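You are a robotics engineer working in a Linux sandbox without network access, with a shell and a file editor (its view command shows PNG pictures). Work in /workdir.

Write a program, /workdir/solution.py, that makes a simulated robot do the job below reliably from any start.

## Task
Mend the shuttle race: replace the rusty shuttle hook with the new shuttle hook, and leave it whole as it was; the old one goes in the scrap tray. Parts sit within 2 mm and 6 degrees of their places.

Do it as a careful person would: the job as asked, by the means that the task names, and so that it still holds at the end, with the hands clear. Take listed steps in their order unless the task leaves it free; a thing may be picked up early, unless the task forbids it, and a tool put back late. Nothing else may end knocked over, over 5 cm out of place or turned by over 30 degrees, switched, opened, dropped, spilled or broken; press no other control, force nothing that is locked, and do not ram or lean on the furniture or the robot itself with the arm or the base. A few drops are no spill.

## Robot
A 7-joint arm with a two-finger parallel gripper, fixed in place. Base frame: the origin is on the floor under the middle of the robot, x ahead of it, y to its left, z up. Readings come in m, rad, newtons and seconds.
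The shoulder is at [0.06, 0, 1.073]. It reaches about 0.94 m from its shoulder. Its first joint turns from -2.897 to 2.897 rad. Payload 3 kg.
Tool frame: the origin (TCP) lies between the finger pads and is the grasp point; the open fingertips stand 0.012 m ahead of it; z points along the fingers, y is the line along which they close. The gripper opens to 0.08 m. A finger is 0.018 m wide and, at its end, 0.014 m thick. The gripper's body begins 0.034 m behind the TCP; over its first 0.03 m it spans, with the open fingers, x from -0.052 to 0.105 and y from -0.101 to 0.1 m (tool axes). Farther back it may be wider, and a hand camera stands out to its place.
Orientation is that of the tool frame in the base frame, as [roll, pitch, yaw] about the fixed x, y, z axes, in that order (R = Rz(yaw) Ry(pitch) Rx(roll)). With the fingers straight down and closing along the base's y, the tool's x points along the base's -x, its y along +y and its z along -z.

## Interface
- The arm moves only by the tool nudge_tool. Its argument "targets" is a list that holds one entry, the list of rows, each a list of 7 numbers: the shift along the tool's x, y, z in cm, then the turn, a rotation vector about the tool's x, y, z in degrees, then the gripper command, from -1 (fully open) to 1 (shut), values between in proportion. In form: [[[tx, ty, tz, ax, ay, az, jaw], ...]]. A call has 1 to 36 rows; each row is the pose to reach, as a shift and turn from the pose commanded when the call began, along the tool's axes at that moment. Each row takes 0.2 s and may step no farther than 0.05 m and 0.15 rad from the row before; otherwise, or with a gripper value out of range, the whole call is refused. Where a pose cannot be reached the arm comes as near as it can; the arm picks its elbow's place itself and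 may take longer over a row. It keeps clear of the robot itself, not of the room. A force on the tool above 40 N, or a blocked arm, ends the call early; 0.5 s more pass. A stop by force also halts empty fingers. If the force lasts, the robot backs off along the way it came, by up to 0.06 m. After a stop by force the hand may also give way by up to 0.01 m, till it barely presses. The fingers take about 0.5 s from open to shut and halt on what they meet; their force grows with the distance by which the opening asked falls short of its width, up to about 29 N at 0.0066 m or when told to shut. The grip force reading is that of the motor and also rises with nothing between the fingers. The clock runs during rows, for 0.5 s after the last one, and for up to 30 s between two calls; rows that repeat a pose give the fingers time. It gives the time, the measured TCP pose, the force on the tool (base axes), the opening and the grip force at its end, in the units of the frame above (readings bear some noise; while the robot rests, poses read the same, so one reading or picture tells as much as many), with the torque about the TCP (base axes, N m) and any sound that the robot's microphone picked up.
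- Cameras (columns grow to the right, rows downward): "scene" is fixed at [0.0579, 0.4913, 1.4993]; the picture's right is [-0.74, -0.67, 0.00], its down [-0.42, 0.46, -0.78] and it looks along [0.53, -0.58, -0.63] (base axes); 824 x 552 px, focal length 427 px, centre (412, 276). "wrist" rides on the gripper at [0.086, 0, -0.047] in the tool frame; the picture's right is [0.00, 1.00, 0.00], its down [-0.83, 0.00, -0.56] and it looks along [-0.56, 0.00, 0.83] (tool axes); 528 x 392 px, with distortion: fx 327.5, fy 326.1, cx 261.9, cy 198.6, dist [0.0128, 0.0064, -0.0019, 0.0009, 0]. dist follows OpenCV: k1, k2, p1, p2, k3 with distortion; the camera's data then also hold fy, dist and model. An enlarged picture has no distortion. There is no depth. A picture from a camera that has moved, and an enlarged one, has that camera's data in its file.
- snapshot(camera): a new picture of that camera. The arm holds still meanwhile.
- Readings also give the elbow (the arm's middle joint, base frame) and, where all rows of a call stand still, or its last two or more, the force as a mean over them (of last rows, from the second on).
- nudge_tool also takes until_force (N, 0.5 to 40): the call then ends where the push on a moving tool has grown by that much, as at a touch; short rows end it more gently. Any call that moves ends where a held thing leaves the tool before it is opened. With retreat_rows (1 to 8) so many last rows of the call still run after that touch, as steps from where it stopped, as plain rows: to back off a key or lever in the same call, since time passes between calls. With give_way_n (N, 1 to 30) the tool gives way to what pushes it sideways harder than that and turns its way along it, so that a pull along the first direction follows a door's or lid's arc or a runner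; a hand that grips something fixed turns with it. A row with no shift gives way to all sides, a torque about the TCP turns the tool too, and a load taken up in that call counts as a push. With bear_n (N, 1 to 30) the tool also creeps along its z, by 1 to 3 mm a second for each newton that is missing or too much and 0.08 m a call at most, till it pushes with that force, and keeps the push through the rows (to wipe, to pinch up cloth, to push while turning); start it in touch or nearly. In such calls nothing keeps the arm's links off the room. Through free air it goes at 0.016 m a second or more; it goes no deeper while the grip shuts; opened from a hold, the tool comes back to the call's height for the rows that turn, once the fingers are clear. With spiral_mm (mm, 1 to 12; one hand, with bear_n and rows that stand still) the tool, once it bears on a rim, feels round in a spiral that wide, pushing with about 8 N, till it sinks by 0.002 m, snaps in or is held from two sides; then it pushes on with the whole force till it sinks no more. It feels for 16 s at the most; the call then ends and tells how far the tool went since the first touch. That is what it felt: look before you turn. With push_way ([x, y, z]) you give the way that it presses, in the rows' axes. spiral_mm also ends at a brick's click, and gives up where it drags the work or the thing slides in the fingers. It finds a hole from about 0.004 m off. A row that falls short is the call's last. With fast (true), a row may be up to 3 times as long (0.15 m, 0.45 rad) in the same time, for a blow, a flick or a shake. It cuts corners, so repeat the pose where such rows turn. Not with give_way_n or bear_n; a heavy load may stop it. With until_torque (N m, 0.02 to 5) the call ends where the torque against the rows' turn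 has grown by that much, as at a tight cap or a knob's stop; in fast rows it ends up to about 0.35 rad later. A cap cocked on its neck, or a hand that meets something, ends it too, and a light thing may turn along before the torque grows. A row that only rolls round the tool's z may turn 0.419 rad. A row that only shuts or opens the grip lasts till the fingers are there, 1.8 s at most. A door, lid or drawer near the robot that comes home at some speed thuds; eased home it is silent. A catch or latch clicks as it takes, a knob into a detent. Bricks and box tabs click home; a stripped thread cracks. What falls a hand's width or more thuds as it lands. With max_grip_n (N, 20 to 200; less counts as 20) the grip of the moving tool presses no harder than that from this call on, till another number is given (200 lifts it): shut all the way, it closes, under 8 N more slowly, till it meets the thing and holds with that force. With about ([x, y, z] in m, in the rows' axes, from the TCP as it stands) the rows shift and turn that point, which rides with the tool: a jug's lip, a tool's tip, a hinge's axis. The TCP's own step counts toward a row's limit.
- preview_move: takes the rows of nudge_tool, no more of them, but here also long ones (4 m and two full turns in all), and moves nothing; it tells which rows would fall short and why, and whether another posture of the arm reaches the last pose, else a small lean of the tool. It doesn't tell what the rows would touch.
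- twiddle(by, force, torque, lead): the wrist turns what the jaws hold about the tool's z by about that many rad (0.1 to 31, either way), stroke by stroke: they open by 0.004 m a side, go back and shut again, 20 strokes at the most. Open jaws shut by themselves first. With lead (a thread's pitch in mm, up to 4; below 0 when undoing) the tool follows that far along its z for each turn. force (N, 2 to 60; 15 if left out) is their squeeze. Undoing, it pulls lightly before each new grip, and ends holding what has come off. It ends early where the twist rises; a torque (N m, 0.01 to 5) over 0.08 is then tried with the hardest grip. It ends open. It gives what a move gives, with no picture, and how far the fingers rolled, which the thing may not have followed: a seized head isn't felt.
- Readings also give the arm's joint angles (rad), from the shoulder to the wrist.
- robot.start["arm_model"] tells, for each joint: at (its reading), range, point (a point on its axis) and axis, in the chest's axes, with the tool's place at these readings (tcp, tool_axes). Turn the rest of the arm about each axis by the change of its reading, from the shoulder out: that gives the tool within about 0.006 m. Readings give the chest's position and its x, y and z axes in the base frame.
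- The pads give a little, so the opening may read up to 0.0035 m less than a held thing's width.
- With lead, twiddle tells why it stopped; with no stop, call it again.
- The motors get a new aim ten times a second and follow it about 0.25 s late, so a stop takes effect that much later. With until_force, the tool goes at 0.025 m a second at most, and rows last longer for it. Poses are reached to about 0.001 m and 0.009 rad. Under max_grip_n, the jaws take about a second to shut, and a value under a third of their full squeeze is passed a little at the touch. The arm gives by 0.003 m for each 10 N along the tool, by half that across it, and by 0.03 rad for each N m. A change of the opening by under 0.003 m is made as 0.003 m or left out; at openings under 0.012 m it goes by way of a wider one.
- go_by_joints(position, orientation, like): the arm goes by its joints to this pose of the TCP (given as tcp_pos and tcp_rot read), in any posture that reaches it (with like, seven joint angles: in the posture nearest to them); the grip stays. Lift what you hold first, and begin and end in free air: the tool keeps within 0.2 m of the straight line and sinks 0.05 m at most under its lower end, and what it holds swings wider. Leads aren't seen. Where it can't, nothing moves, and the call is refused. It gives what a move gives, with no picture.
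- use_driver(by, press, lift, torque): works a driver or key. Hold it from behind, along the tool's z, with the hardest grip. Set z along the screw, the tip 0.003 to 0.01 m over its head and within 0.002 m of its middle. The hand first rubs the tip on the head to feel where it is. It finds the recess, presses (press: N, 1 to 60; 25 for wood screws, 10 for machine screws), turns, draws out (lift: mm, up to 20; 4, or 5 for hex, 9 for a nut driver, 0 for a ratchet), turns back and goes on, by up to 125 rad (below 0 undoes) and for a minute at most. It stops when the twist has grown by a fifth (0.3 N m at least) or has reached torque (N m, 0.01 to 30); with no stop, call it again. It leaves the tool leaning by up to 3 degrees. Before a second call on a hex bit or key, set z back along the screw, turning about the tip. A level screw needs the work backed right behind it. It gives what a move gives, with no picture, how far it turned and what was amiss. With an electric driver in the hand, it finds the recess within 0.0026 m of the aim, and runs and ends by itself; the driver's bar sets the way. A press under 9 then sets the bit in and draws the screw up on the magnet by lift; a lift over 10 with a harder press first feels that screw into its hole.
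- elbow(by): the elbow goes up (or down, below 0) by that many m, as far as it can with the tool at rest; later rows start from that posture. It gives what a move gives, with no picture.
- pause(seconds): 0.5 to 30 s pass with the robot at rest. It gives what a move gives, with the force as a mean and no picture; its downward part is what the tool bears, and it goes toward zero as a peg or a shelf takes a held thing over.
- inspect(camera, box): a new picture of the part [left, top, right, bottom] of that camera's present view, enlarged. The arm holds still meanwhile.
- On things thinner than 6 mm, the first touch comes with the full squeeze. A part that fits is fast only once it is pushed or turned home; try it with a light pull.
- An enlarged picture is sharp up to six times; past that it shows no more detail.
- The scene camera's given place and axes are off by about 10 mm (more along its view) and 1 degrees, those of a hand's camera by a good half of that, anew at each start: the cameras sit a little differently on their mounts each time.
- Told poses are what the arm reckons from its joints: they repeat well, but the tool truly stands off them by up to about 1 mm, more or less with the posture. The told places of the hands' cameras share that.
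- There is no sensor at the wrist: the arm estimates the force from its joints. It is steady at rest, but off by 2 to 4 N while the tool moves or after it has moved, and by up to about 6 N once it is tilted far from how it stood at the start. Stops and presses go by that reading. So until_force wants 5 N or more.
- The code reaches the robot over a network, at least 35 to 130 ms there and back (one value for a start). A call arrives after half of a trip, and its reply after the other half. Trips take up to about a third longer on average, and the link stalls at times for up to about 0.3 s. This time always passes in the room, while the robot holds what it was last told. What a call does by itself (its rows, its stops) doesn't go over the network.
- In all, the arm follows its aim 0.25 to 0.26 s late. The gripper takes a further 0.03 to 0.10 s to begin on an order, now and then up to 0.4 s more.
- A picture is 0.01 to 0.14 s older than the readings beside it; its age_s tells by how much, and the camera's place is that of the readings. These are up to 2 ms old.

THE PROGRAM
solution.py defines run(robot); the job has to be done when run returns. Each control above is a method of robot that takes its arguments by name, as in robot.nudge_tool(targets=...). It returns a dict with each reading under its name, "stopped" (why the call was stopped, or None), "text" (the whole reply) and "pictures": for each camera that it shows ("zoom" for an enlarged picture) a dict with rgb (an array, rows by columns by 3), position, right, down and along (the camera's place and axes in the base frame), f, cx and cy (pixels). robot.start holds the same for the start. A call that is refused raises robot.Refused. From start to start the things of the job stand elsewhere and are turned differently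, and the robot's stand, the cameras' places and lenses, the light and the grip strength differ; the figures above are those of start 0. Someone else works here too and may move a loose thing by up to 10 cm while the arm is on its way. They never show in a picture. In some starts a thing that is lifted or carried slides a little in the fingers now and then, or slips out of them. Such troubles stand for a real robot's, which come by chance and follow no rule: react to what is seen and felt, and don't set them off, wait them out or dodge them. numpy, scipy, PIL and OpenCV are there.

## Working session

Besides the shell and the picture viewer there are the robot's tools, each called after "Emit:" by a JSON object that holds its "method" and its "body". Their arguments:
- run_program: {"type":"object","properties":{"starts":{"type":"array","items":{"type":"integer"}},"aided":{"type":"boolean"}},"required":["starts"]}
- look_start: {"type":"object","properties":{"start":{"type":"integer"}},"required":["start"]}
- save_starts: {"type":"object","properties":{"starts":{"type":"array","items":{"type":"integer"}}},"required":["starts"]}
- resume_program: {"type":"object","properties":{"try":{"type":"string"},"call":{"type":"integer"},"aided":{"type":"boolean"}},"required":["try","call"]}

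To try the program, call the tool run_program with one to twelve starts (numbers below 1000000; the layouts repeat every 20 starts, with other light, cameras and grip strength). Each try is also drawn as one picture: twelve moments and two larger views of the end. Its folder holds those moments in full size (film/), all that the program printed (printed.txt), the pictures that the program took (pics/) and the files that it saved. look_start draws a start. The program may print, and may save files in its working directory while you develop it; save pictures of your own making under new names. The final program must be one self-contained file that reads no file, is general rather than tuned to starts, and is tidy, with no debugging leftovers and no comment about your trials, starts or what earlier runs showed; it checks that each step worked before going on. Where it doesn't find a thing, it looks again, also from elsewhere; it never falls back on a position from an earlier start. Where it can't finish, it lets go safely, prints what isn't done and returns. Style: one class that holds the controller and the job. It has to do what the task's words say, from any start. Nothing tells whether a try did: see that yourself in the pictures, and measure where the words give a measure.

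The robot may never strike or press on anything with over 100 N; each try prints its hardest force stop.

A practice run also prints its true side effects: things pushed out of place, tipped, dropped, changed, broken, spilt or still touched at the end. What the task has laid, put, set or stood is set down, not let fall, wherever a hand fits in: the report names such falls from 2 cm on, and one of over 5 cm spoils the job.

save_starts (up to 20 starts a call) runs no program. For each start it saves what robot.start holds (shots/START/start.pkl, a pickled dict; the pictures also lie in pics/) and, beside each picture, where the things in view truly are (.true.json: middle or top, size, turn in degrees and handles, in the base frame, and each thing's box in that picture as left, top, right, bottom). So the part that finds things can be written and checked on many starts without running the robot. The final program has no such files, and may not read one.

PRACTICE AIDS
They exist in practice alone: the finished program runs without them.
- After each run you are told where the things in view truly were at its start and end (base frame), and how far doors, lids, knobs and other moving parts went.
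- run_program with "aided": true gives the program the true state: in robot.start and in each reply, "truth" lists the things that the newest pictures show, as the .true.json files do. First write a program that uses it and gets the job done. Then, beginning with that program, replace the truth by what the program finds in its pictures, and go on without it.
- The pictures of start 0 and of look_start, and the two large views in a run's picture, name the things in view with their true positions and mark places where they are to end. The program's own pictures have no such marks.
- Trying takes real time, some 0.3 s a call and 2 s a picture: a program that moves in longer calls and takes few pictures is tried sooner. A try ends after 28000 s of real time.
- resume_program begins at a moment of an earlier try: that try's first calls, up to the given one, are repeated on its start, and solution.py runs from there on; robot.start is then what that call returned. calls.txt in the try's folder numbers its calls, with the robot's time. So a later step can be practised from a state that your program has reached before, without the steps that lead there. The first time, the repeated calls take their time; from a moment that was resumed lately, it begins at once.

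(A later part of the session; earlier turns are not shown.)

```bash
cd /workdir; cat src/a_head.py src/b_shapes.py src/c_vision.py src/d_map.py
```

```text
"""Mend the shuttle race: strip it, scrap the rusty hook, fit the new one and rebuild it.

Lengths are in mm and angles in degrees. A pose is a 4 x 4 matrix. A part's own frame has
its origin on the part's axis, at its underside. An outline is an array of edge points,
each row a position and the direction of the edge there.
"""
from itertools import cycle, product
from types import SimpleNamespace

import cv2
import numpy as np
from numpy.linalg import inv, norm
from scipy.spatial.transform import Rotation


def moved(start, change):
    """A pose shifted by change[:3] and turned about its origin by the vector change[3:]."""
    result = start.copy()
    result[:3, 3] += change[:3]
    result[:3, :3] = cv2.Rodrigues(np.radians(np.array(change[3:], float)))[0] @ start[:3, :3]
    return result


def level(x, y, z, yaw=0.0):
    """An upright pose."""
    return moved(np.eye(4), [x, y, z, 0, 0, yaw])


def yaw_of(pose):
    return np.degrees(np.arctan2(pose[1, 0], pose[0, 0]))


def tilt_of(pose):
    return np.degrees(np.arccos(min(1.0, abs(pose[2, 2]))))


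def wrap(angle):
    return (angle + 180) % 360 - 180


def carried(pose, points):
    """Where points that are given in a pose's own frame lie."""
    return points[..., :3] @ pose[:3, :3].T + pose[:3, 3]


def polar(radius, angle, z):
    return radius * np.cos(np.radians(angle)), radius * np.sin(np.radians(angle)), z


def arc(radius, z, first=0, last=360, at=(0, 0), pitch=1.5):
    """The outline of a level arc, with a point every pitch."""
    count = max(8, int(radius * np.radians(last - first) / pitch))
    t = np.radians(first + (last - first) * (np.arange(count) + 0.5) / count)
    return np.column_stack([at[0] + radius * np.cos(t), at[1] + radius * np.sin(t), z + 0 * t,
                            -np.sin(t), np.cos(t), 0 * t])


def line(a, b, pitch=1.0):
    """The outline of a straight edge, with a point every pitch."""
    span = np.subtract(b, a, dtype=float)
    count = max(2, int(norm(span) / pitch))
    t = (np.arange(count)[:, None] + 0.5) / count
    return np.hstack([a + t * span, np.tile(span / norm(span), (count, 1))])


def placed(pose, outline):
    """An outline that is given in a pose's own frame, as it lies."""
    return np.hstack([carried(pose, outline), outline[:, 3:] @ pose[:3, :3].T])


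def mirrored(*pieces):
    """Outline pieces together with their mirror images across x = 0."""
    half = np.vstack(pieces)
    return np.vstack([half, half * [-1, 1, 1, -1, 1, 1]])


# The shapes of the things. The block is a plate with two lugs, two posts and the cup of the race.
PLATE = mirrored(line((54.7, -40, 23.5), (54.7, 40, 23.5), 4), line((28, 41.7, 23.5), (52, 41.7, 23.5), 4),
                 line((0, -41.7, 23.5), (52, -41.7, 23.5), 4))
BLOCK = np.vstack([PLATE, mirrored(
    line((44.3, -7, 26.6), (44.3, 7, 26.6)), line((33, 7.85, 26.6), (43, 7.85, 26.6)),
    line((33, -7.85, 26.6), (43, -7.85, 26.6)), arc(3.9, 28.3, at=(37, 0), pitch=1), arc(0.9, 55.3, at=(7, 33.4)))])
POSTS = mirrored(line((7, 33.4, 24), (7, 33.4, 57), 3))
CUP = arc(21.7, 41)
RING = np.vstack([arc(28, 10, pitch=3), arc(28.8, 9, pitch=3), arc(17.35, 10)])
BOBBIN = np.vstack([arc(10.2, 12, pitch=1), arc(2.9, 12, pitch=0.7)])
CASE = np.vstack([arc(11.2, 15.1, 112, 428), arc(12.25, 14, 112, 428), mirrored(
    line((3.95, 11.5, 14.7), (2.85, 35, 14.7)), line((0, 37.2, 14.7), (1.5, 37.2, 14.7)),
    line((9, -2, 15.9), (9, 2, 15.9)), line((0, 2.6, 15.9), (8, 2.6, 15.9)), line((0, -2.6, 15.9), (8, -2.6, 15.9)))])
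HOOK = np.vstack([arc(20.8, 5, -10, 183), arc(16.55, 5, -10, 171, pitch=3), arc(12.35, 2.8, 142, 348, pitch=1),
                  line(polar(16.55, -12, 5), polar(20.8, -12, 5), 0.5),
                  line(polar(16.55, 172, 5), polar(20.9, 193, 5), 0.7),
                  line(polar(12.35, -6.4, 2.8), polar(16.5, -11.6, 2.8), 0.7),
                  line(polar(12.35, 134, 2.8), polar(16.5, 139, 2.8), 0.7), arc(1.1, 15)])
# Upside down, the hook rests on its pin and its rim. The side by which each part is righted lies toward -y.
ON_PIN = moved(np.diag([-1.0, 1, -1, 1]), [0, 0, 14.3, -26.4, -5.5, 0])
HOOK_BELOW = placed(ON_PIN, HOOK[HOOK[:, 2] < 6] * [1, 1, 0, 1, 1, 1])
RING_BELOW = np.vstack([arc(28.8, 10, pitch=3), arc(26.7, 10, pitch=3), arc(17.35, 3)])
CASE_BELOW = np.vstack([arc(12.25, 15.9), arc(11, 15.9), mirrored(
    line((3.5, -21, 2.6), (2.85, -35, 2.6)), line((0, -37.2, 2.6), (1.5, -37.2, 2.6)))])
TRAY = mirrored(line((42.5, -30, 19), (42.5, 30, 19), 3), line((0, 37.5, 19), (35, 37.5, 19), 3),
                line((0, -37.5, 19), (35, -37.5, 19), 3), line((39.5, -30, 19), (39.5, 30, 19), 3),
                line((0, 34.5, 19), (35, 34.5, 19), 3), line((0, -34.5, 19), (35, -34.5, 19), 3))

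# The robot: the camera's nominal pose on the hand, a finger pad's front face, the hand's bulk and the camera mast.
MOUNT = np.eye(4)
MOUNT[:3, :3] = Rotation.from_euler('xyz', [-34.2, 0, 90], degrees=True).as_matrix()
MOUNT[:3, 3] = 85.6, -0.2, -47.3
PAD = np.vstack([line((9.4, -4.4, 0), (9.4, 7.6, 0), 0.5), line((2, -6, 0), (7, -6, 0)),
                 line((2, 9.35, 0), (12, 9.35, 0))])
PAD_FACE = np.array([[0, 0, 1, 9], [1, 0, 0, 0], [0, 1, 0, 0], [0, 0, 0, 1.0]])
FINGERS_DOWN = np.diag([1.0, -1, -1, 1])
SHOULDER = np.array([60, 0, 1073.0])
HAND_BOXES = np.array([[[-22, -101, -60], [22, 101, -34]], [[-32, -102, -110], [32, 102, -55]],
                       [[-52, -17, -110], [-22, 17, -37]], [[22, -16, -100], [105, 16, -34]],
                       [[-60, -60, -260], [60, 60, -110]]], float)
MAST = np.array([-160, 172.0])
# The way over the mast: bearing, reach and height from the shoulder, lean of the hand, joint angles.
OVER_MAST = ((175, 520, 150, 0, (1.85, -0.4, 1.0, 1.9, 0.35, 1.4, 0.3)),
             (160, 340, 740, 80, (2.8, -0.5, 0, 1.2, 0, 1, 0)),
             (80, 340, 740, 80, (1.4, -0.5, 0, 1.2, 0, 1, 0)),
             (80, 520, 60, 0, (1.4, 0, 0, 2, 0, 1.1, 0)))

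BENCH_HEIGHT = 780.0  # A first guess; the survey measures it.
CARRY_HEIGHT = 62.0  # A part's underside clears the posts.
TRAY_FLOOR = 4.0
PLATE_TOP, PLATE_HALF = 24.0, (55.0, 42.5)
TIPPED = 4.0  # A part that tilts by more leans on something.
HOOK_AIM = -0.7  # The hook has more play toward the driver than toward the wall of the race.
# Places from which the mat is looked over: ahead of its middle and to the side, as seen from the shoulder.
VIEWPOINTS = ((-95, 0), (-135, -30), (-135, 30), (-45, 0), (-185, 0), (-10, -60), (-160, 70), (-10, 60), (-160, -70))

# seat: height in the race; rim: height at which the part lands when it misses the seat;
# grip: height of the TCP on the part; width and gape: finger opening on it and before taking it;
# turns: hand headings, from the part's -y, that meet a flat and miss the horn; foot: its lower edge;
# press: for a snap fit, the finger opening and the height on the part at which it is pushed home;
# patch: where its colour shows; rolls: for a part that lies upside down, the hand's poses to right it.
PARTS = {
    'bobbin case': SimpleNamespace(
        outline=CASE, foot=arc(12.25, 0.5), patch=None, round=False, seat=38, rim=51, grip=19, width=23.8, gape=40,
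        press=(8, 15.9), turns=(12, -12, 36, -36, 168, -168, 144, -144), rolls=[]),
    'bobbin': SimpleNamespace(
        outline=BOBBIN, foot=arc(10.2, 0.5), patch=None, round=True, seat=38, rim=51, grip=19, width=19.2, gape=36,
        press=None, turns=range(-162, 180, 36), rolls=[]),
    'race ring': SimpleNamespace(
        outline=RING, foot=arc(28.8, 0.3, pitch=3), patch=arc(23, 10), round=True, seat=34, rim=41, grip=13.5,
        width=56.8, gape=74, press=(38, 10), turns=range(-170, 180, 20), rolls=[]),
    'new hook': SimpleNamespace(
        outline=HOOK, foot=np.vstack([arc(12.35, 0.3, 150, 340), arc(20.8, 0.3, -10, 183)]), patch=arc(8, 2.8),
        round=False, seat=36, rim=41, grip=19, width=3.6, gape=18, press=None, turns=range(-180, 180, 10), rolls=[]),
}


def add_upturned(name, rolls, **changes):
    """Enter the shape that a part has upside down. Each roll is a shift toward -y, a height and a lean."""
    poses = [level(0, -shift, height, -90) @ moved(FINGERS_DOWN, [0, 0, 0, 0, -lean, 0])
             for shift, height, lean in rolls]
    PARTS['upturned ' + name] = SimpleNamespace(**dict(vars(PARTS[name]), rolls=poses, **changes))


def faces(name):
    """The names of a part's shapes, whichever way up it lies."""
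    return [other for other in PARTS if other.removeprefix('upturned ') == name.removeprefix('upturned ')]


add_upturned('bobbin case', [(4, 20, -26), (-10, 21, 52), (0, 19, -26), (-7, 14, 44)],
             outline=CASE_BELOW, turns=range(-180, 180, 12))
add_upturned('race ring', [(5, 15.2, -24), (-10, 34, 64), (0, 35, -34), (-6, 14, 44)],
             outline=RING_BELOW, patch=arc(22, 3))
add_upturned('new hook', [(3, 20, -26), (-9, 25, 56), (0, 26, -29), (-5, 14, 44)],
             outline=HOOK_BELOW, foot=placed(ON_PIN, arc(20.8, 5, -10, 183)), patch=placed(ON_PIN, arc(8, 0)),
             width=41, gape=56, turns=(0, 12, -12, 180, 168, -168))
PARTS['rusty hook'], PARTS['upturned rusty hook'] = PARTS['new hook'], PARTS['upturned new hook']
THINGS = dict(PARTS, block=SimpleNamespace(outline=BLOCK, patch=None, round=False),
              tray=SimpleNamespace(outline=TRAY, patch=TRAY, round=False))
STEPS = [('bobbin case', 'mat'), ('bobbin', 'mat'), ('race ring', 'mat'), ('rusty hook', 'tray'),
         ('new hook', 'race'), ('race ring', 'race'), ('bobbin', 'race'), ('bobbin case', 'race')]


class ShuttleRace:
    """The controller and the job. A step that goes wrong raises RuntimeError and is tried again."""

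    def __init__(self, robot):
        self.robot = robot
        self.troubles = (RuntimeError, ValueError, cv2.error, robot.Refused)
        self.lens, self.bias = inv(MOUNT), np.zeros(3)  # From tool to camera axes; from read to pictured tool place.
        self.table, self.mat = BENCH_HEIGHT, None
        self.free, self.tall = None, np.zeros((0, 3))  # A chart of the mat, and points of the tall things round it.
        self.at = {}  # The pose in which each thing was last seen or left.
        self.lost = None  # Where a missing part was last known to be.
        self.seated = ['rusty hook', 'race ring', 'bobbin', 'bobbin case']
        self.held, self.grip = None, None  # The part in the hand, and its pose in tool axes.
        self.turn, self.failed_turns = 0, []
        self.jaw, self.snapped = -1.0, False
        self.viewpoints = cycle(VIEWPOINTS)
        self.read(robot.start)

    # Pictures

    @staticmethod
    def view_of(picture, opening=80.0):
        """A smoothed picture with its lens data, and the tool's pose and opening when it was taken."""
        camera = np.eye(4)
        axes = np.column_stack([picture['right'], picture['down'], picture['along']])
        camera[:3, :3] = Rotation.from_matrix(axes).as_matrix()
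        camera[:3, 3] = 1000 * np.asarray(picture['position'])
        return SimpleNamespace(
            image=cv2.GaussianBlur(picture['rgb'].astype('f4'), (0, 0), 0.9), f=picture['f'],
            centre=np.array([picture['cx'], picture['cy']]) - 0.5, tool=camera @ inv(MOUNT), opening=opening)

    def to_camera(self, view, pose):
        return self.lens @ inv(view.tool) @ pose

    @staticmethod
    def pixels(view, to_camera, points):
        seen = carried(to_camera, points)
        return view.centre + view.f * seen[..., :2] / np.maximum(seen[..., 2:], 1.0)

    @staticmethod
    def sample(view, pixels):
        return cv2.remap(view.image, pixels.astype('f4'), None, cv2.INTER_LINEAR,
                         borderMode=cv2.BORDER_REPLICATE)

    @staticmethod
    def inside(view, pixels, margin=3):
        return ((pixels > margin) & (pixels < np.array(view.image.shape[1::-1]) - 1 - margin)).all(-1)

    @staticmethod
    def finger_boxes(opening):
        """The fingers as boxes in tool axes, each a low and a high corner."""
        half = opening / 2
        right = np.array([[[-9, half, -10], [9, half + 14, 9]], [[-7, half, 9], [7, half + 13, 12]],
                          [[-11, half, -40], [11, half + 26, -8]]])
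        left = right.copy()
        left[:, :, 1] = -right[:, ::-1, 1]
        return np.vstack([right, left])

    def unhidden(self, view, pose, points, screens=()):
        """Which points show in the view, with neither a finger nor a screen (a box in tool axes) before them."""
        eye = inv(self.lens)[:3, 3]
        rays = carried(inv(view.tool) @ pose, points) - eye + 1e-6
        free = self.inside(view, self.pixels(view, self.to_camera(view, pose), points))
        for low, high in [*self.finger_boxes(view.opening), *screens]:
            a, b = (low - 0.5 - eye) / rays, (high + 0.5 - eye) / rays
            free &= np.minimum(a, b).max(-1) > np.minimum(np.maximum(a, b).min(-1), 1.0)
        return free

    def edges(self, view, to_camera, outline, reach):
        """The picture's edges next to an outline, within reach mm: places, normals and weights."""
        at = self.pixels(view, to_camera, outline)
        along = self.pixels(view, to_camera, outline[:, :3] + 0.1 * outline[:, 3:]) - at
        along /= norm(along, axis=1, keepdims=True) + 1e-9
        normal = along[:, ::-1] * [-1, 1]
        span = max(2.0, reach * view.f / carried(to_camera, outline)[:, 2].mean())
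        steps = np.arange(-np.ceil(span) - 1.5, np.ceil(span) + 1.6, 0.5)
        across = at[:, None] + normal[:, None] * steps[:, None]
        profile = sum(self.sample(view, across + k * along[:, None]) for k in (-1.5, 0, 1.5)) / 3
        slope = norm(profile[:, 2:] - profile[:, :-2], axis=-1)
        before, here, after, steps = slope[:, :-2], slope[:, 1:-1], slope[:, 2:], steps[2:-2]
        merit = (here >= before) * (here >= after) * here / (here + 10) * np.exp(-(steps / span) ** 2)
        best = np.arange(len(at)), merit.argmax(1)
        bend = np.minimum(before[best] - 2 * here[best] + after[best], -1e-6)
        offset = steps[best[1]] + np.clip(0.25 * (before[best] - after[best]) / bend, -0.5, 0.5)
        weight = (merit[best] > 0) * self.inside(view, at) * here[best] ** 2 / (here[best] ** 2 + 16)
        return at + normal * offset[:, None], normal, weight, span

    def align(self, sights, spread, reaches, guess=0.0):
        """Fit changes, of about the given spread, that lay outlines on the edges in their pictures.

        sights(change) lists (view, to_camera, outline). Gives the change and each sight's share of matched edge.
        """
        spread = np.array(spread, float)
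        change = guess + np.zeros(len(spread))
        for reach in reaches:
            found = [self.edges(*sight, reach) for sight in sights(change)]
            weight = np.concatenate([edge[2] for edge in found])
            width = np.concatenate([np.full(len(edge[2]), max(0.6, edge[3] / 4)) for edge in found])

            def misfit(trial):
                return np.concatenate([((self.pixels(*sight) - edge[0]) * edge[1]).sum(1)
                                       for sight, edge in zip(sights(trial), found)])

            error = misfit(change)
            slope = np.column_stack([(misfit(change + 0.01 * unit) - error) / 0.01 for unit in np.eye(len(change))])
            step = 0 * change
            for _ in range(6):
                trust = weight / (1 + ((error + slope @ step) / width) ** 2) / width ** 2 / 4
                step = np.linalg.solve(slope.T * trust @ slope + np.diag(spread ** -2),
                                       -slope.T @ (trust * error) - change / spread ** 2)
            change = change + step
        matched = weight * np.exp(-(misfit(change) / 1.2) ** 2)
        ends = np.cumsum([len(edge[2]) for edge in found])[:-1]
        return change, [part.mean() for part in np.split(matched, ends)]

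    def flat(self, view, pose, half, cell):
        """The view laid out on the x-y plane of a pose, and where it really shows that plane."""
        axis = np.arange(-half, half + cell / 2, cell)
        points = np.stack([*np.meshgrid(axis, axis), np.zeros((len(axis), len(axis)))], -1)
        pixels = self.pixels(view, self.to_camera(view, pose), points)
        return self.sample(view, pixels), self.inside(view, pixels), points

    def scan(self, view, outline, about, radius, turns=(np.eye(4),), count=3, cell=0.4):
        """The poses in the plane of about, within radius of it and turned so, that fit an outline to the view best."""
        height = np.median(outline[:, 2])
        outline = outline - [0, 0, height, 0, 0, 0]
        plane = about @ level(0, 0, height)
        eye = inv(self.to_camera(view, plane))[:3, 3]
        cell = max(cell, 0.8 * norm(eye) / view.f, radius / 150)
        casts = [turn[:2, :3].T - np.outer(turn[2, :3], eye[:2] / eye[2]) for turn in turns]
        size = int(max(norm(outline[:, :3] @ cast, axis=1).max() for cast in casts) / cell) + 2
        image, shown, points = self.flat(view, plane, radius + size * cell, cell)
        gradient = cv2.Sobel(image, -1, 1, 0) + 1j * cv2.Sobel(image, -1, 0, 1)
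        field = shown * (gradient ** 2).sum(-1) / ((abs(gradient) ** 2).sum(-1) + 30 ** 2)
        field = cv2.GaussianBlur(np.dstack([field.real, field.imag]).astype('f4'), (0, 0), 0.7)
        best, which = -1.0, 0
        for index, cast in enumerate(casts):
            column, row = np.rint(outline[:, :3] @ cast / cell).astype(int).T + size
            double = 2 * np.arctan2(*(outline[:, 3:] @ cast).T[::-1])
            template = np.zeros((2 * size + 1, 2 * size + 1, 2), 'f4')
            np.add.at(template, (row, column), -np.column_stack([np.cos(double), np.sin(double)]) / len(row))
            score = cv2.matchTemplate(field, template, cv2.TM_CCORR)
            best, which = np.maximum(best, score), np.where(score > best, index, which)
        points = points[size:-size, size:-size]
        poses = []
        for _ in range(count):
            peak = np.unravel_index(best.argmax(), best.shape)
            poses.append(plane @ level(*points[peak]) @ turns[which[peak]] @ level(0, 0, -height))
            best[norm(points - points[peak], axis=-1) < max(2.0, radius / 20)] = -1
        return poses

    def refine(self, view, outline, pose, spread, reaches=(1.5, 0.8, 0.5, 0.3, 0.3), screens=(), axes=np.eye(4)):
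        """A pose fitted to one view, and its share of matched edge. The spread counts along axes."""
        shown = self.unhidden(view, pose, outline, screens)
        if shown.mean() < 0.2:
            return pose, 0.0
        start, to_camera = inv(axes) @ pose, self.to_camera(view, axes)
        change, (match,) = self.align(lambda d: [(view, to_camera @ moved(start, d), outline[shown])], spread, reaches)
        return axes @ moved(start, change), match

    @staticmethod
    def best_fit(fit, starts, steps=((0.9, 0, 0, 0, 0, 0), (0, 0.9, 0, 0, 0, 0)), rounds=1):
        """The best result of fit(start), over the starts and over steps to either side from the best of them."""
        best = max(map(fit, starts), key=lambda result: result[1])
        for _ in range(rounds):
            nearby = [fit(best[0] @ moved(np.eye(4), sign * np.array(step))) for step in steps for sign in (1, -1)]
            best = max([best, *nearby], key=lambda result: result[1])
        return best

    @staticmethod
    def pad_outline(opening):
        return mirrored(PAD + [opening / 2, 0, 0, 0, 0, 0])

    def tall_things(self, views, table):
        """Points of whatever stands more than 30 mm over the table, by stereo between the views."""
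        first = views[0]
        rows, columns = np.indices(first.image.shape[:2])
        to_base = inv(self.to_camera(first, np.eye(4)))
        pixels = np.dstack([columns, rows])
        rays = np.dstack([(pixels - first.centre) / first.f, np.ones(rows.shape)]) @ to_base[:3, :3].T
        eye = to_base[:3, 3]
        details = [SimpleNamespace(image=view.image - cv2.GaussianBlur(view.image, (0, 0), 4)) for view in views]
        heights = np.array([-1e5, -1000, 0, 300, 500, 600, 660, 700, *(table + np.arange(-50, 200, 6.0))])
        costs = []
        for z in heights:
            points = eye + rays * ((z - eye[2]) / np.minimum(rays[..., 2:], -0.05))
            cost = 0
            for view, detail in zip(views[1:], details[1:]):
                there = self.pixels(view, self.to_camera(view, np.eye(4)), points)
                gap = abs(self.sample(detail, there) - details[0].image).mean(-1)
                cost = cost + cv2.blur(np.where(self.inside(view, there), gap, 4).astype('f4'), (7, 7))
            costs.append(cost / (len(views) - 1))
        costs = np.array(costs)
        z, best, low = heights[costs.argmin(0)], costs.min(0), costs[heights < table + 20].min(0)
        sure = (z > table + 30) & (low > 2.2 * best + 1)
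        sure &= abs(z - cv2.medianBlur(z.astype('f4'), 5)) < 7
        sure = cv2.morphologyEx(sure.astype('u1'), cv2.MORPH_OPEN, np.ones((3, 3), 'u1')) > 0
        points = (eye + rays * ((z - eye[2]) / np.minimum(rays[..., 2], -0.05))[..., None])[sure]
        cells, counts = np.unique(np.rint(points / 6), axis=0, return_counts=True)
        return 6 * cells[counts >= 4]

    @staticmethod
    def is_green(colours):
        hue, saturation, value = np.moveaxis(cv2.cvtColor(colours / np.float32(255), cv2.COLOR_RGB2HSV), -1, 0)
        return (hue > 104) & (hue < 184) & (saturation > 0.2) & (value < 0.6)
```

```bash
cd /workdir; cat src/e_arm.py
```

```text
    # Arm

    def read(self, reply):
        """Take in the readings of a reply, and whether a snap fit was heard to take or to part."""
        self.tool = np.eye(4)
        self.tool[:3, :3] = Rotation.from_euler('xyz', reply['tcp_rot']).as_matrix()
        self.tool[:3, 3] = 1000 * np.asarray(reply['tcp_pos']) + self.bias
        self.opening = 1000 * reply['gripper_width']
        self.force, self.elbow = np.asarray(reply['force']), 1000 * np.asarray(reply['elbow'])
        heard = str(reply.get('heard'))
        if 'snap' in heard or 'pop' in heard:
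            self.snapped = heard.rfind('snap') > heard.rfind('pop')

    def nudge(self, changes, **limits):
        """Run rows, each a pose in the tool's present axes. Tells whether they ran to their end."""
        rows = [[*(change[:3, 3] / 10).tolist(),
                 *Rotation.from_matrix(change[:3, :3]).as_rotvec(degrees=True).tolist(), self.jaw]
                for change in changes]
        reply = self.robot.nudge_tool(targets=[rows], **limits)
        self.read(reply)
        if self.held and self.opening < PARTS[self.held].width / 2:
            name, self.held = self.held, None
            self.at[name] = self.tool @ self.grip
            raise RuntimeError(f'the {name} slipped out of the fingers')
        return not reply['stopped']

    def fingers(self, opening, **limits):
        """Open or shut the fingers to an opening."""
        self.jaw = 1 - opening / 40
        if abs(self.opening - opening) > 2:
            self.nudge([np.eye(4)] * 2, **limits)

    @staticmethod
    def bearing(pose):
        return np.degrees(np.arctan2(pose[1, 3] - SHOULDER[1], pose[0, 3] - SHOULDER[0]))

    def stance(self, pose):
        """A tool pose as place, heading and lean; the heading is counted within the last joint's range."""
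        lean = np.array([pose[1, 2], -pose[0, 2]])
        lean *= tilt_of(pose) / (norm(lean) + 1e-12)
        heading, bearing = yaw_of(moved(pose, [0, 0, 0, *-lean, 0])), self.bearing(pose)
        return np.array([*pose[:3, 3], bearing + 45 + (heading - bearing - 45) % 360, *lean])

    @staticmethod
    def pose_of(stance):
        return moved(level(*stance[:4]) @ FINGERS_DOWN, [0, 0, 0, *stance[4:], 0])

    def path(self, start, goal, step):
        a, b = self.stance(start), self.stance(goal)
        count = int(max(norm((b - a)[:3]) / step, norm((b - a)[3:]) / 6)) + 1
        return [self.pose_of(a + (b - a) * (k + 1) / count) for k in range(count)]

    def move(self, goal, step=25.0, feel=False):
        """A straight move; with feel it ends at the first touch. Tells whether it went all the way."""
        path = self.path(self.tool, goal, step)
        limits = {'until_force': 6.0} if feel else {}
        return all(self.nudge([inv(self.tool) @ pose for pose in path[k:k + 24]], **limits)
                   for k in range(0, len(path), 24))

    def rise(self, height, step, **limits):
        """Go straight up, or down, from the pose last commanded."""
        count = int(abs(height) / step) + 1
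        return self.nudge([level(*self.tool[2, :3] * height * (k + 1) / count) for k in range(count)], **limits)

    def lower(self, depth, step=1.5):
        """Go straight down till something is touched. Tells whether the whole depth was free."""
        return self.rise(-depth, step, until_force=6.0)

    @staticmethod
    def at_height(pose, z):
        return level(0, 0, z - pose[2, 3]) @ pose

    def depth(self, pose):
        """How far below its TCP the hand, at a pose, reaches with what it holds."""
        boxes = np.vstack([HAND_BOXES, self.finger_boxes(self.opening), *([box] for box in self.screens())])
        return (boxes * -pose[2, :3]).max(1).sum(1).max()

    def over(self, pose):
        """The pose above a grasp from which it is looked at."""
        return self.at_height(pose, max(pose[2, 3] + 45, self.table + CARRY_HEIGHT + 11 + self.depth(pose)))

    def travel(self, goal):
        """Rise, cross and come down to a goal; the hand turns over the mat's middle where that leaves more room."""
        clear = self.table + CARRY_HEIGHT + max(self.depth(self.tool), self.depth(goal))
        start, end = self.stance(self.tool), self.stance(goal)
        if norm((end - start)[:2]) < 4 and norm((end - start)[3:]) < 8:
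            routes = [[end]]
        else:
            low = max(clear, min(start[2], end[2]))
            leave, arrive = start.copy(), end.copy()
            leave[2], arrive[2] = max(start[2], low), max(end[2], low)
            routes = [[leave, arrive, end]]
            for share in (0.3, 0.6, 1.0):
                for near in (leave, arrive):
                    hub = near[:2] + share * (self.mat[:2, 3] - near[:2])
                    routes.append([leave, [*hub, *leave[2:]], [*hub, *arrive[2:]], arrive, end])
        plans = []
        for route in routes:
            stops = [self.tool] + [self.pose_of(np.array(stance)) for stance in route]
            legs = [(b, min(self.clearance(pose, self.tall, self.opening) for pose in self.path(a, b, 15)))
                    for a, b in zip(stops, stops[1:]) if not np.allclose(a, b, atol=1e-3)]
            plans.append((sum(max(0, 15 - room) ** 2 + 4 for _, room in legs), legs))
        for stop, room in min(plans, key=lambda plan: plan[0])[1]:
            if not self.move(stop, 20 if self.held else 30, feel=room < 12):
                raise RuntimeError('the hand met something on its way')
        if norm((goal - self.tool)[:3, 3]) > 20:
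            raise RuntimeError('the arm fell short of its goal')

    def behind_mast(self):
        """Whether the camera mast stands between the forearm and the front of the robot."""
        forearm, mast = self.tool[:2, 3] - self.elbow[:2], MAST - self.elbow[:2]
        return self.tool[0, 3] < SHOULDER[0] and np.linalg.det([forearm, mast]) < 80 * norm(forearm)

    def pass_mast(self):
        """Bring the arm from behind the robot's camera mast to its front: away from it, over its top and down."""
        for bearing, reach, height, lean, joints in OVER_MAST:
            hand = moved(level(reach, 0, height, 180) @ FINGERS_DOWN, [0, 0, 0, 0, -lean, 0])
            pose = level(*SHOULDER, bearing) @ hand
            try:
                self.read(self.robot.go_by_joints(
                    position=(pose[:3, 3] / 1000).tolist(), like=list(joints),
                    orientation=Rotation.from_matrix(pose[:3, :3]).as_euler('xyz').tolist()))
            except self.robot.Refused:
                continue
        if self.behind_mast() or tilt_of(self.tool) > 5:
            raise RuntimeError('the arm did not get past the mast')

    def look(self, pose=None, half=50.0):
        """A picture from the hand, enlarged to half mm round a pose. It also tells the readings' bias."""
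        size = np.array([528, 392])
        box = np.array([0, 0, *size])
        if pose is not None:
            lens = self.robot.start['pictures']['wrist']
            x, y, z = self.to_camera(self, pose)[:3, 3]
            z = max(z, 30.0)
            extent = np.minimum(size * half * lens['f'] / z / size[1], size / 2)
            centre = np.clip([lens['cx'] + lens['f'] * x / z, lens['cy'] + lens['f'] * y / z], extent, size - extent)
            box = np.rint([*centre - extent, *centre + extent])
        reply = self.robot.inspect(camera='wrist', box=[int(side) for side in box])
        view = self.view_of(reply['pictures']['zoom'], self.opening)
        self.bias += 0.2 * (view.tool - self.tool)[:3, 3]
        self.tool = view.tool
        return view

    # Room and reach

    def reach_margin(self, pose):
        """How far a tool pose lies within the reach of the arm and the range of its last joint."""
        wrist = pose[:3, 3] - 210.4 * pose[:3, 2] - SHOULDER
        along = wrist @ pose[:3, 2]
        stretch = np.hypot(along, norm(wrist - along * pose[:3, 2]) - 88)
        heading = self.stance(pose)[3] - self.bearing(pose)
        return min(719.4 - stretch, heading - 66, 384 - tilt_of(pose) * 0.7 - heading)

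    def clearance(self, pose, points, *openings, cap=15.0):
        """The least distance from the hand, at a pose and its openings, to the points; below 0 where they meet."""
        points = carried(inv(pose), points)
        points = points[(abs(points[:, :2]) < 105 + cap).all(1) & (points[:, 2] < 12 + cap)]
        if not len(points):
            return cap
        boxes = np.vstack([HAND_BOXES, *map(self.finger_boxes, openings)])
        outside = np.maximum(boxes[:, None, 0] - points, points - boxes[:, None, 1])
        return min(cap, (norm(np.maximum(outside, 0), axis=-1) + np.minimum(outside.max(-1), 0)).min())

    def obstacles(self, name, on_race=False):
        """Points on all that stands about, but for the named part and, for work on the race, what is seated."""
        plate = np.array([(x, y, PLATE_TOP) for x in np.linspace(-55, 55, 12) for y in np.linspace(-42.5, 42.5, 10)])
        points = [self.tall] + [carried(self.at['block'], piece) for piece in (plate, PLATE, POSTS, BLOCK[::3])]
        if not on_race:
            points.append(carried(self.at['block'], arc(25.5, 41, pitch=5)))
        for other, pose in self.at.items():
            if other not in (name, 'block') and not (on_race and other in self.seated):
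                points.append(carried(pose, THINGS[other].outline[::2]))
        return np.vstack(points)

    def seat(self, name):
        return self.at['block'] @ level(0, 0, PARTS[name].seat)

    def fitness(self, pose, name, points):
        """How well the hand fits at a pose: 0 with room all round, below -10 where it touches or can't reach."""
        return (self.clearance(pose, points, PARTS[name].width, PARTS[name].gape, cap=10) - 10
                + 5 * min(self.reach_margin(pose) - 3, self.reach_margin(self.over(pose)) - 1, 0))

    def fits_race(self, name, grip):
        """Whether a part that is held so can be set into the race, and let go of there."""
        tool, part = self.seat(name) @ inv(grip), PARTS[name]
        return (tilt_of(tool) < 5 and self.fitness(tool, name, self.obstacles(name, True)) > -20
                and self.clearance(tool, carried(self.at['block'], POSTS), part.width, part.gape) > 1.5)

    @staticmethod
    def grip_on(part, heading, lean):
        """The tool's pose on a part, with the fingers leaning about their closing line and ending above its foot."""
        return level(0, 0, part.grip + abs(lean) / 14, heading) @ moved(FINGERS_DOWN, [0, 0, 0, 0, -lean, 0])

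    def plan_grasp(self, name, place):
        """The tool pose that best takes a part and, if it is bound for the race, also sets it in."""
        part, pose = PARTS[name], self.at[name]
        here, there = self.obstacles(name, self.above_race(name)), self.obstacles(name, True)
        turns = {*part.turns, *(range(-180, 180, 6) if part.round else ())}
        options = []
        for turn, lean in product(sorted(turns), range(-45, 46, 15) if tilt_of(pose) > TIPPED else [0]):
            grip = self.grip_on(part, turn - 90, lean)
            tool = pose @ grip
            fit = self.fitness(tool, name, here)
            merit = fit + 2 * min(fit + 9, 0) - abs(self.stance(tool)[3] - self.stance(self.tool)[3]) / 150
            merit -= 0 if turn in part.turns else 8
            merit -= sum(2 for failed in self.failed_turns if abs(wrap(turn - failed)) < 15)
            if tilt_of(pose) > TIPPED:
                merit -= tilt_of(tool) / 8 + abs(lean) / 12 + 5 * max(self.table + self.depth(tool) - tool[2, 3], 0)
            elif place == 'race' and not part.rolls or name in self.seated:
                merit += max(self.fitness(self.seat(name) @ grip, name, there), -12) / 1.5 - abs(turn) / 50
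                merit -= 0 if self.fits_race(name, inv(grip)) else 5
            options.append((merit, turn, tool))
        if max(self.reach_margin(option[2]) for option in options) < 2:
            return self.plan_stretch(name, here)
        _, self.turn, tool = max(options, key=lambda option: option[0])
        return tool

    def plan_stretch(self, name, points):
        """A grasp with the fingers leaning outward, for a part beyond the upright hand's reach."""
        part, pose = PARTS[name], self.at[name]
        points = np.vstack([points[norm(points[:, :2] - pose[:2, 3], axis=1) < 190],
                            carried(pose, part.outline[part.outline[:, 2] > 8])])
        bearing, options = self.bearing(pose), []
        for lean, side, short in product(range(6, 53, 2), range(-40, 11, 2), (0, 3)):
            tool = level(*pose[:3, 3], bearing + side) @ level(-short, 0, -0.5) @ self.grip_on(part, 0, lean)
            if self.reach_margin(tool) > 2:
                room = self.clearance(tool, points, part.gape, cap=6)
                options.append((room - lean / 8 - short / 3 - abs(side) / 20, tool))
        if not options:
            raise RuntimeError(f'the {name} lies out of reach')
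        return max(options, key=lambda option: option[0])[1]

    def block_may_go(self, pose):
        """Whether the block can be shifted to a pose: the race is open, and the place is free and within reach."""
        points = np.vstack([self.tall] + [carried(self.at[name], THINGS[name].outline)
                                          for name in self.at if name not in ('block', *self.seated)])
        gap = (abs(carried(inv(pose), points)[:, :2]) - PLATE_HALF).max(1).min()
        tool = level(*pose[:2, 3], self.table + PARTS['race ring'].rim, self.bearing(pose) + 180) @ FINGERS_DOWN
        return 'race ring' not in self.seated and gap > 3 and self.reach_margin(tool) > 3

    def plan_way_out(self, name, grasp):
        """Where to shift the block if it hems in the grasp of a part on the mat, else None."""
        def room(pose):
            return self.clearance(grasp, carried(pose, BLOCK), PARTS[name].gape, cap=8)

        block = self.at['block']
        if room(block) > 1 or self.place_of(name) != 'mat':
            return None
        poses = [level(*polar(shift, angle, 0)) @ block for shift in (8, 16, 24) for angle in range(0, 360, 20)]
        return max((pose for pose in poses if room(pose) > 3 and self.block_may_go(pose)),
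                   key=lambda pose: room(pose) - norm(pose - block) / 4, default=None)

    def plan_parking(self, name, free):
        """A pose on free mat for the held part, near the race and turned much as it will be set in."""
        part, points = PARTS[name], self.obstacles(name)
        middle = len(free) // 2

        def cells(places):
            column, row = np.clip(np.rint(carried(inv(self.mat), places)[..., :2] / 2).astype(int) + middle,
                                  0, 2 * middle).T
            return row.T, column.T

        for other, pose in self.at.items():
            if other != name:
                shape = np.column_stack(cells(carried(pose, THINGS[other].outline))[::-1])
                cv2.fillConvexPoly(free, cv2.convexHull(shape.astype('i4')), 0)
        room = 2 * cv2.distanceTransform(free, cv2.DIST_L2, 5)
        rows, columns = np.nonzero(room[::4, ::4] > 14)
        spots = carried(self.mat, np.column_stack([8 * columns - 2 * middle, 8 * rows - 2 * middle, 0 * rows]))
        spots[:, 2] = self.table
        cost = norm(spots[:, :2] - self.at['block'][:2, 3], axis=1) / 40
        cost += np.maximum(norm(spots - SHOULDER, axis=1) - 830, 0) / 2
        if 'new hook' in self.at and 'new hook' not in (name, *self.seated):
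            cost += np.maximum(120 - norm(spots - self.at['new hook'][:3, 3], axis=1), 0) / 15
        options = []
        for turn in range(-180, 180, 15):
            turned = level(0, 0, 0, yaw_of(self.at['block']) + turn)
            margin = room[cells(spots[:, None] + carried(turned, part.outline[::3]))].min(1)
            merit = np.minimum(margin, 16) - 16 - cost - abs(turn) / 25
            options += [(merit[k], level(*spots[k]) @ turned) for k in np.nonzero(margin > 5)[0]]
        best, choice = -np.inf, None
        for merit, pose in sorted(options, key=lambda option: -option[0]):
            if merit <= best:
                break
            fit = min(self.fitness(pose @ hand, name, points) for hand in (inv(self.grip), *part.rolls))
            if fit > -9 and merit + fit > best:
                best, choice = merit + fit, pose
        if choice is None:
            raise RuntimeError(f'there is no room on the mat for the {name}')
        return choice
```

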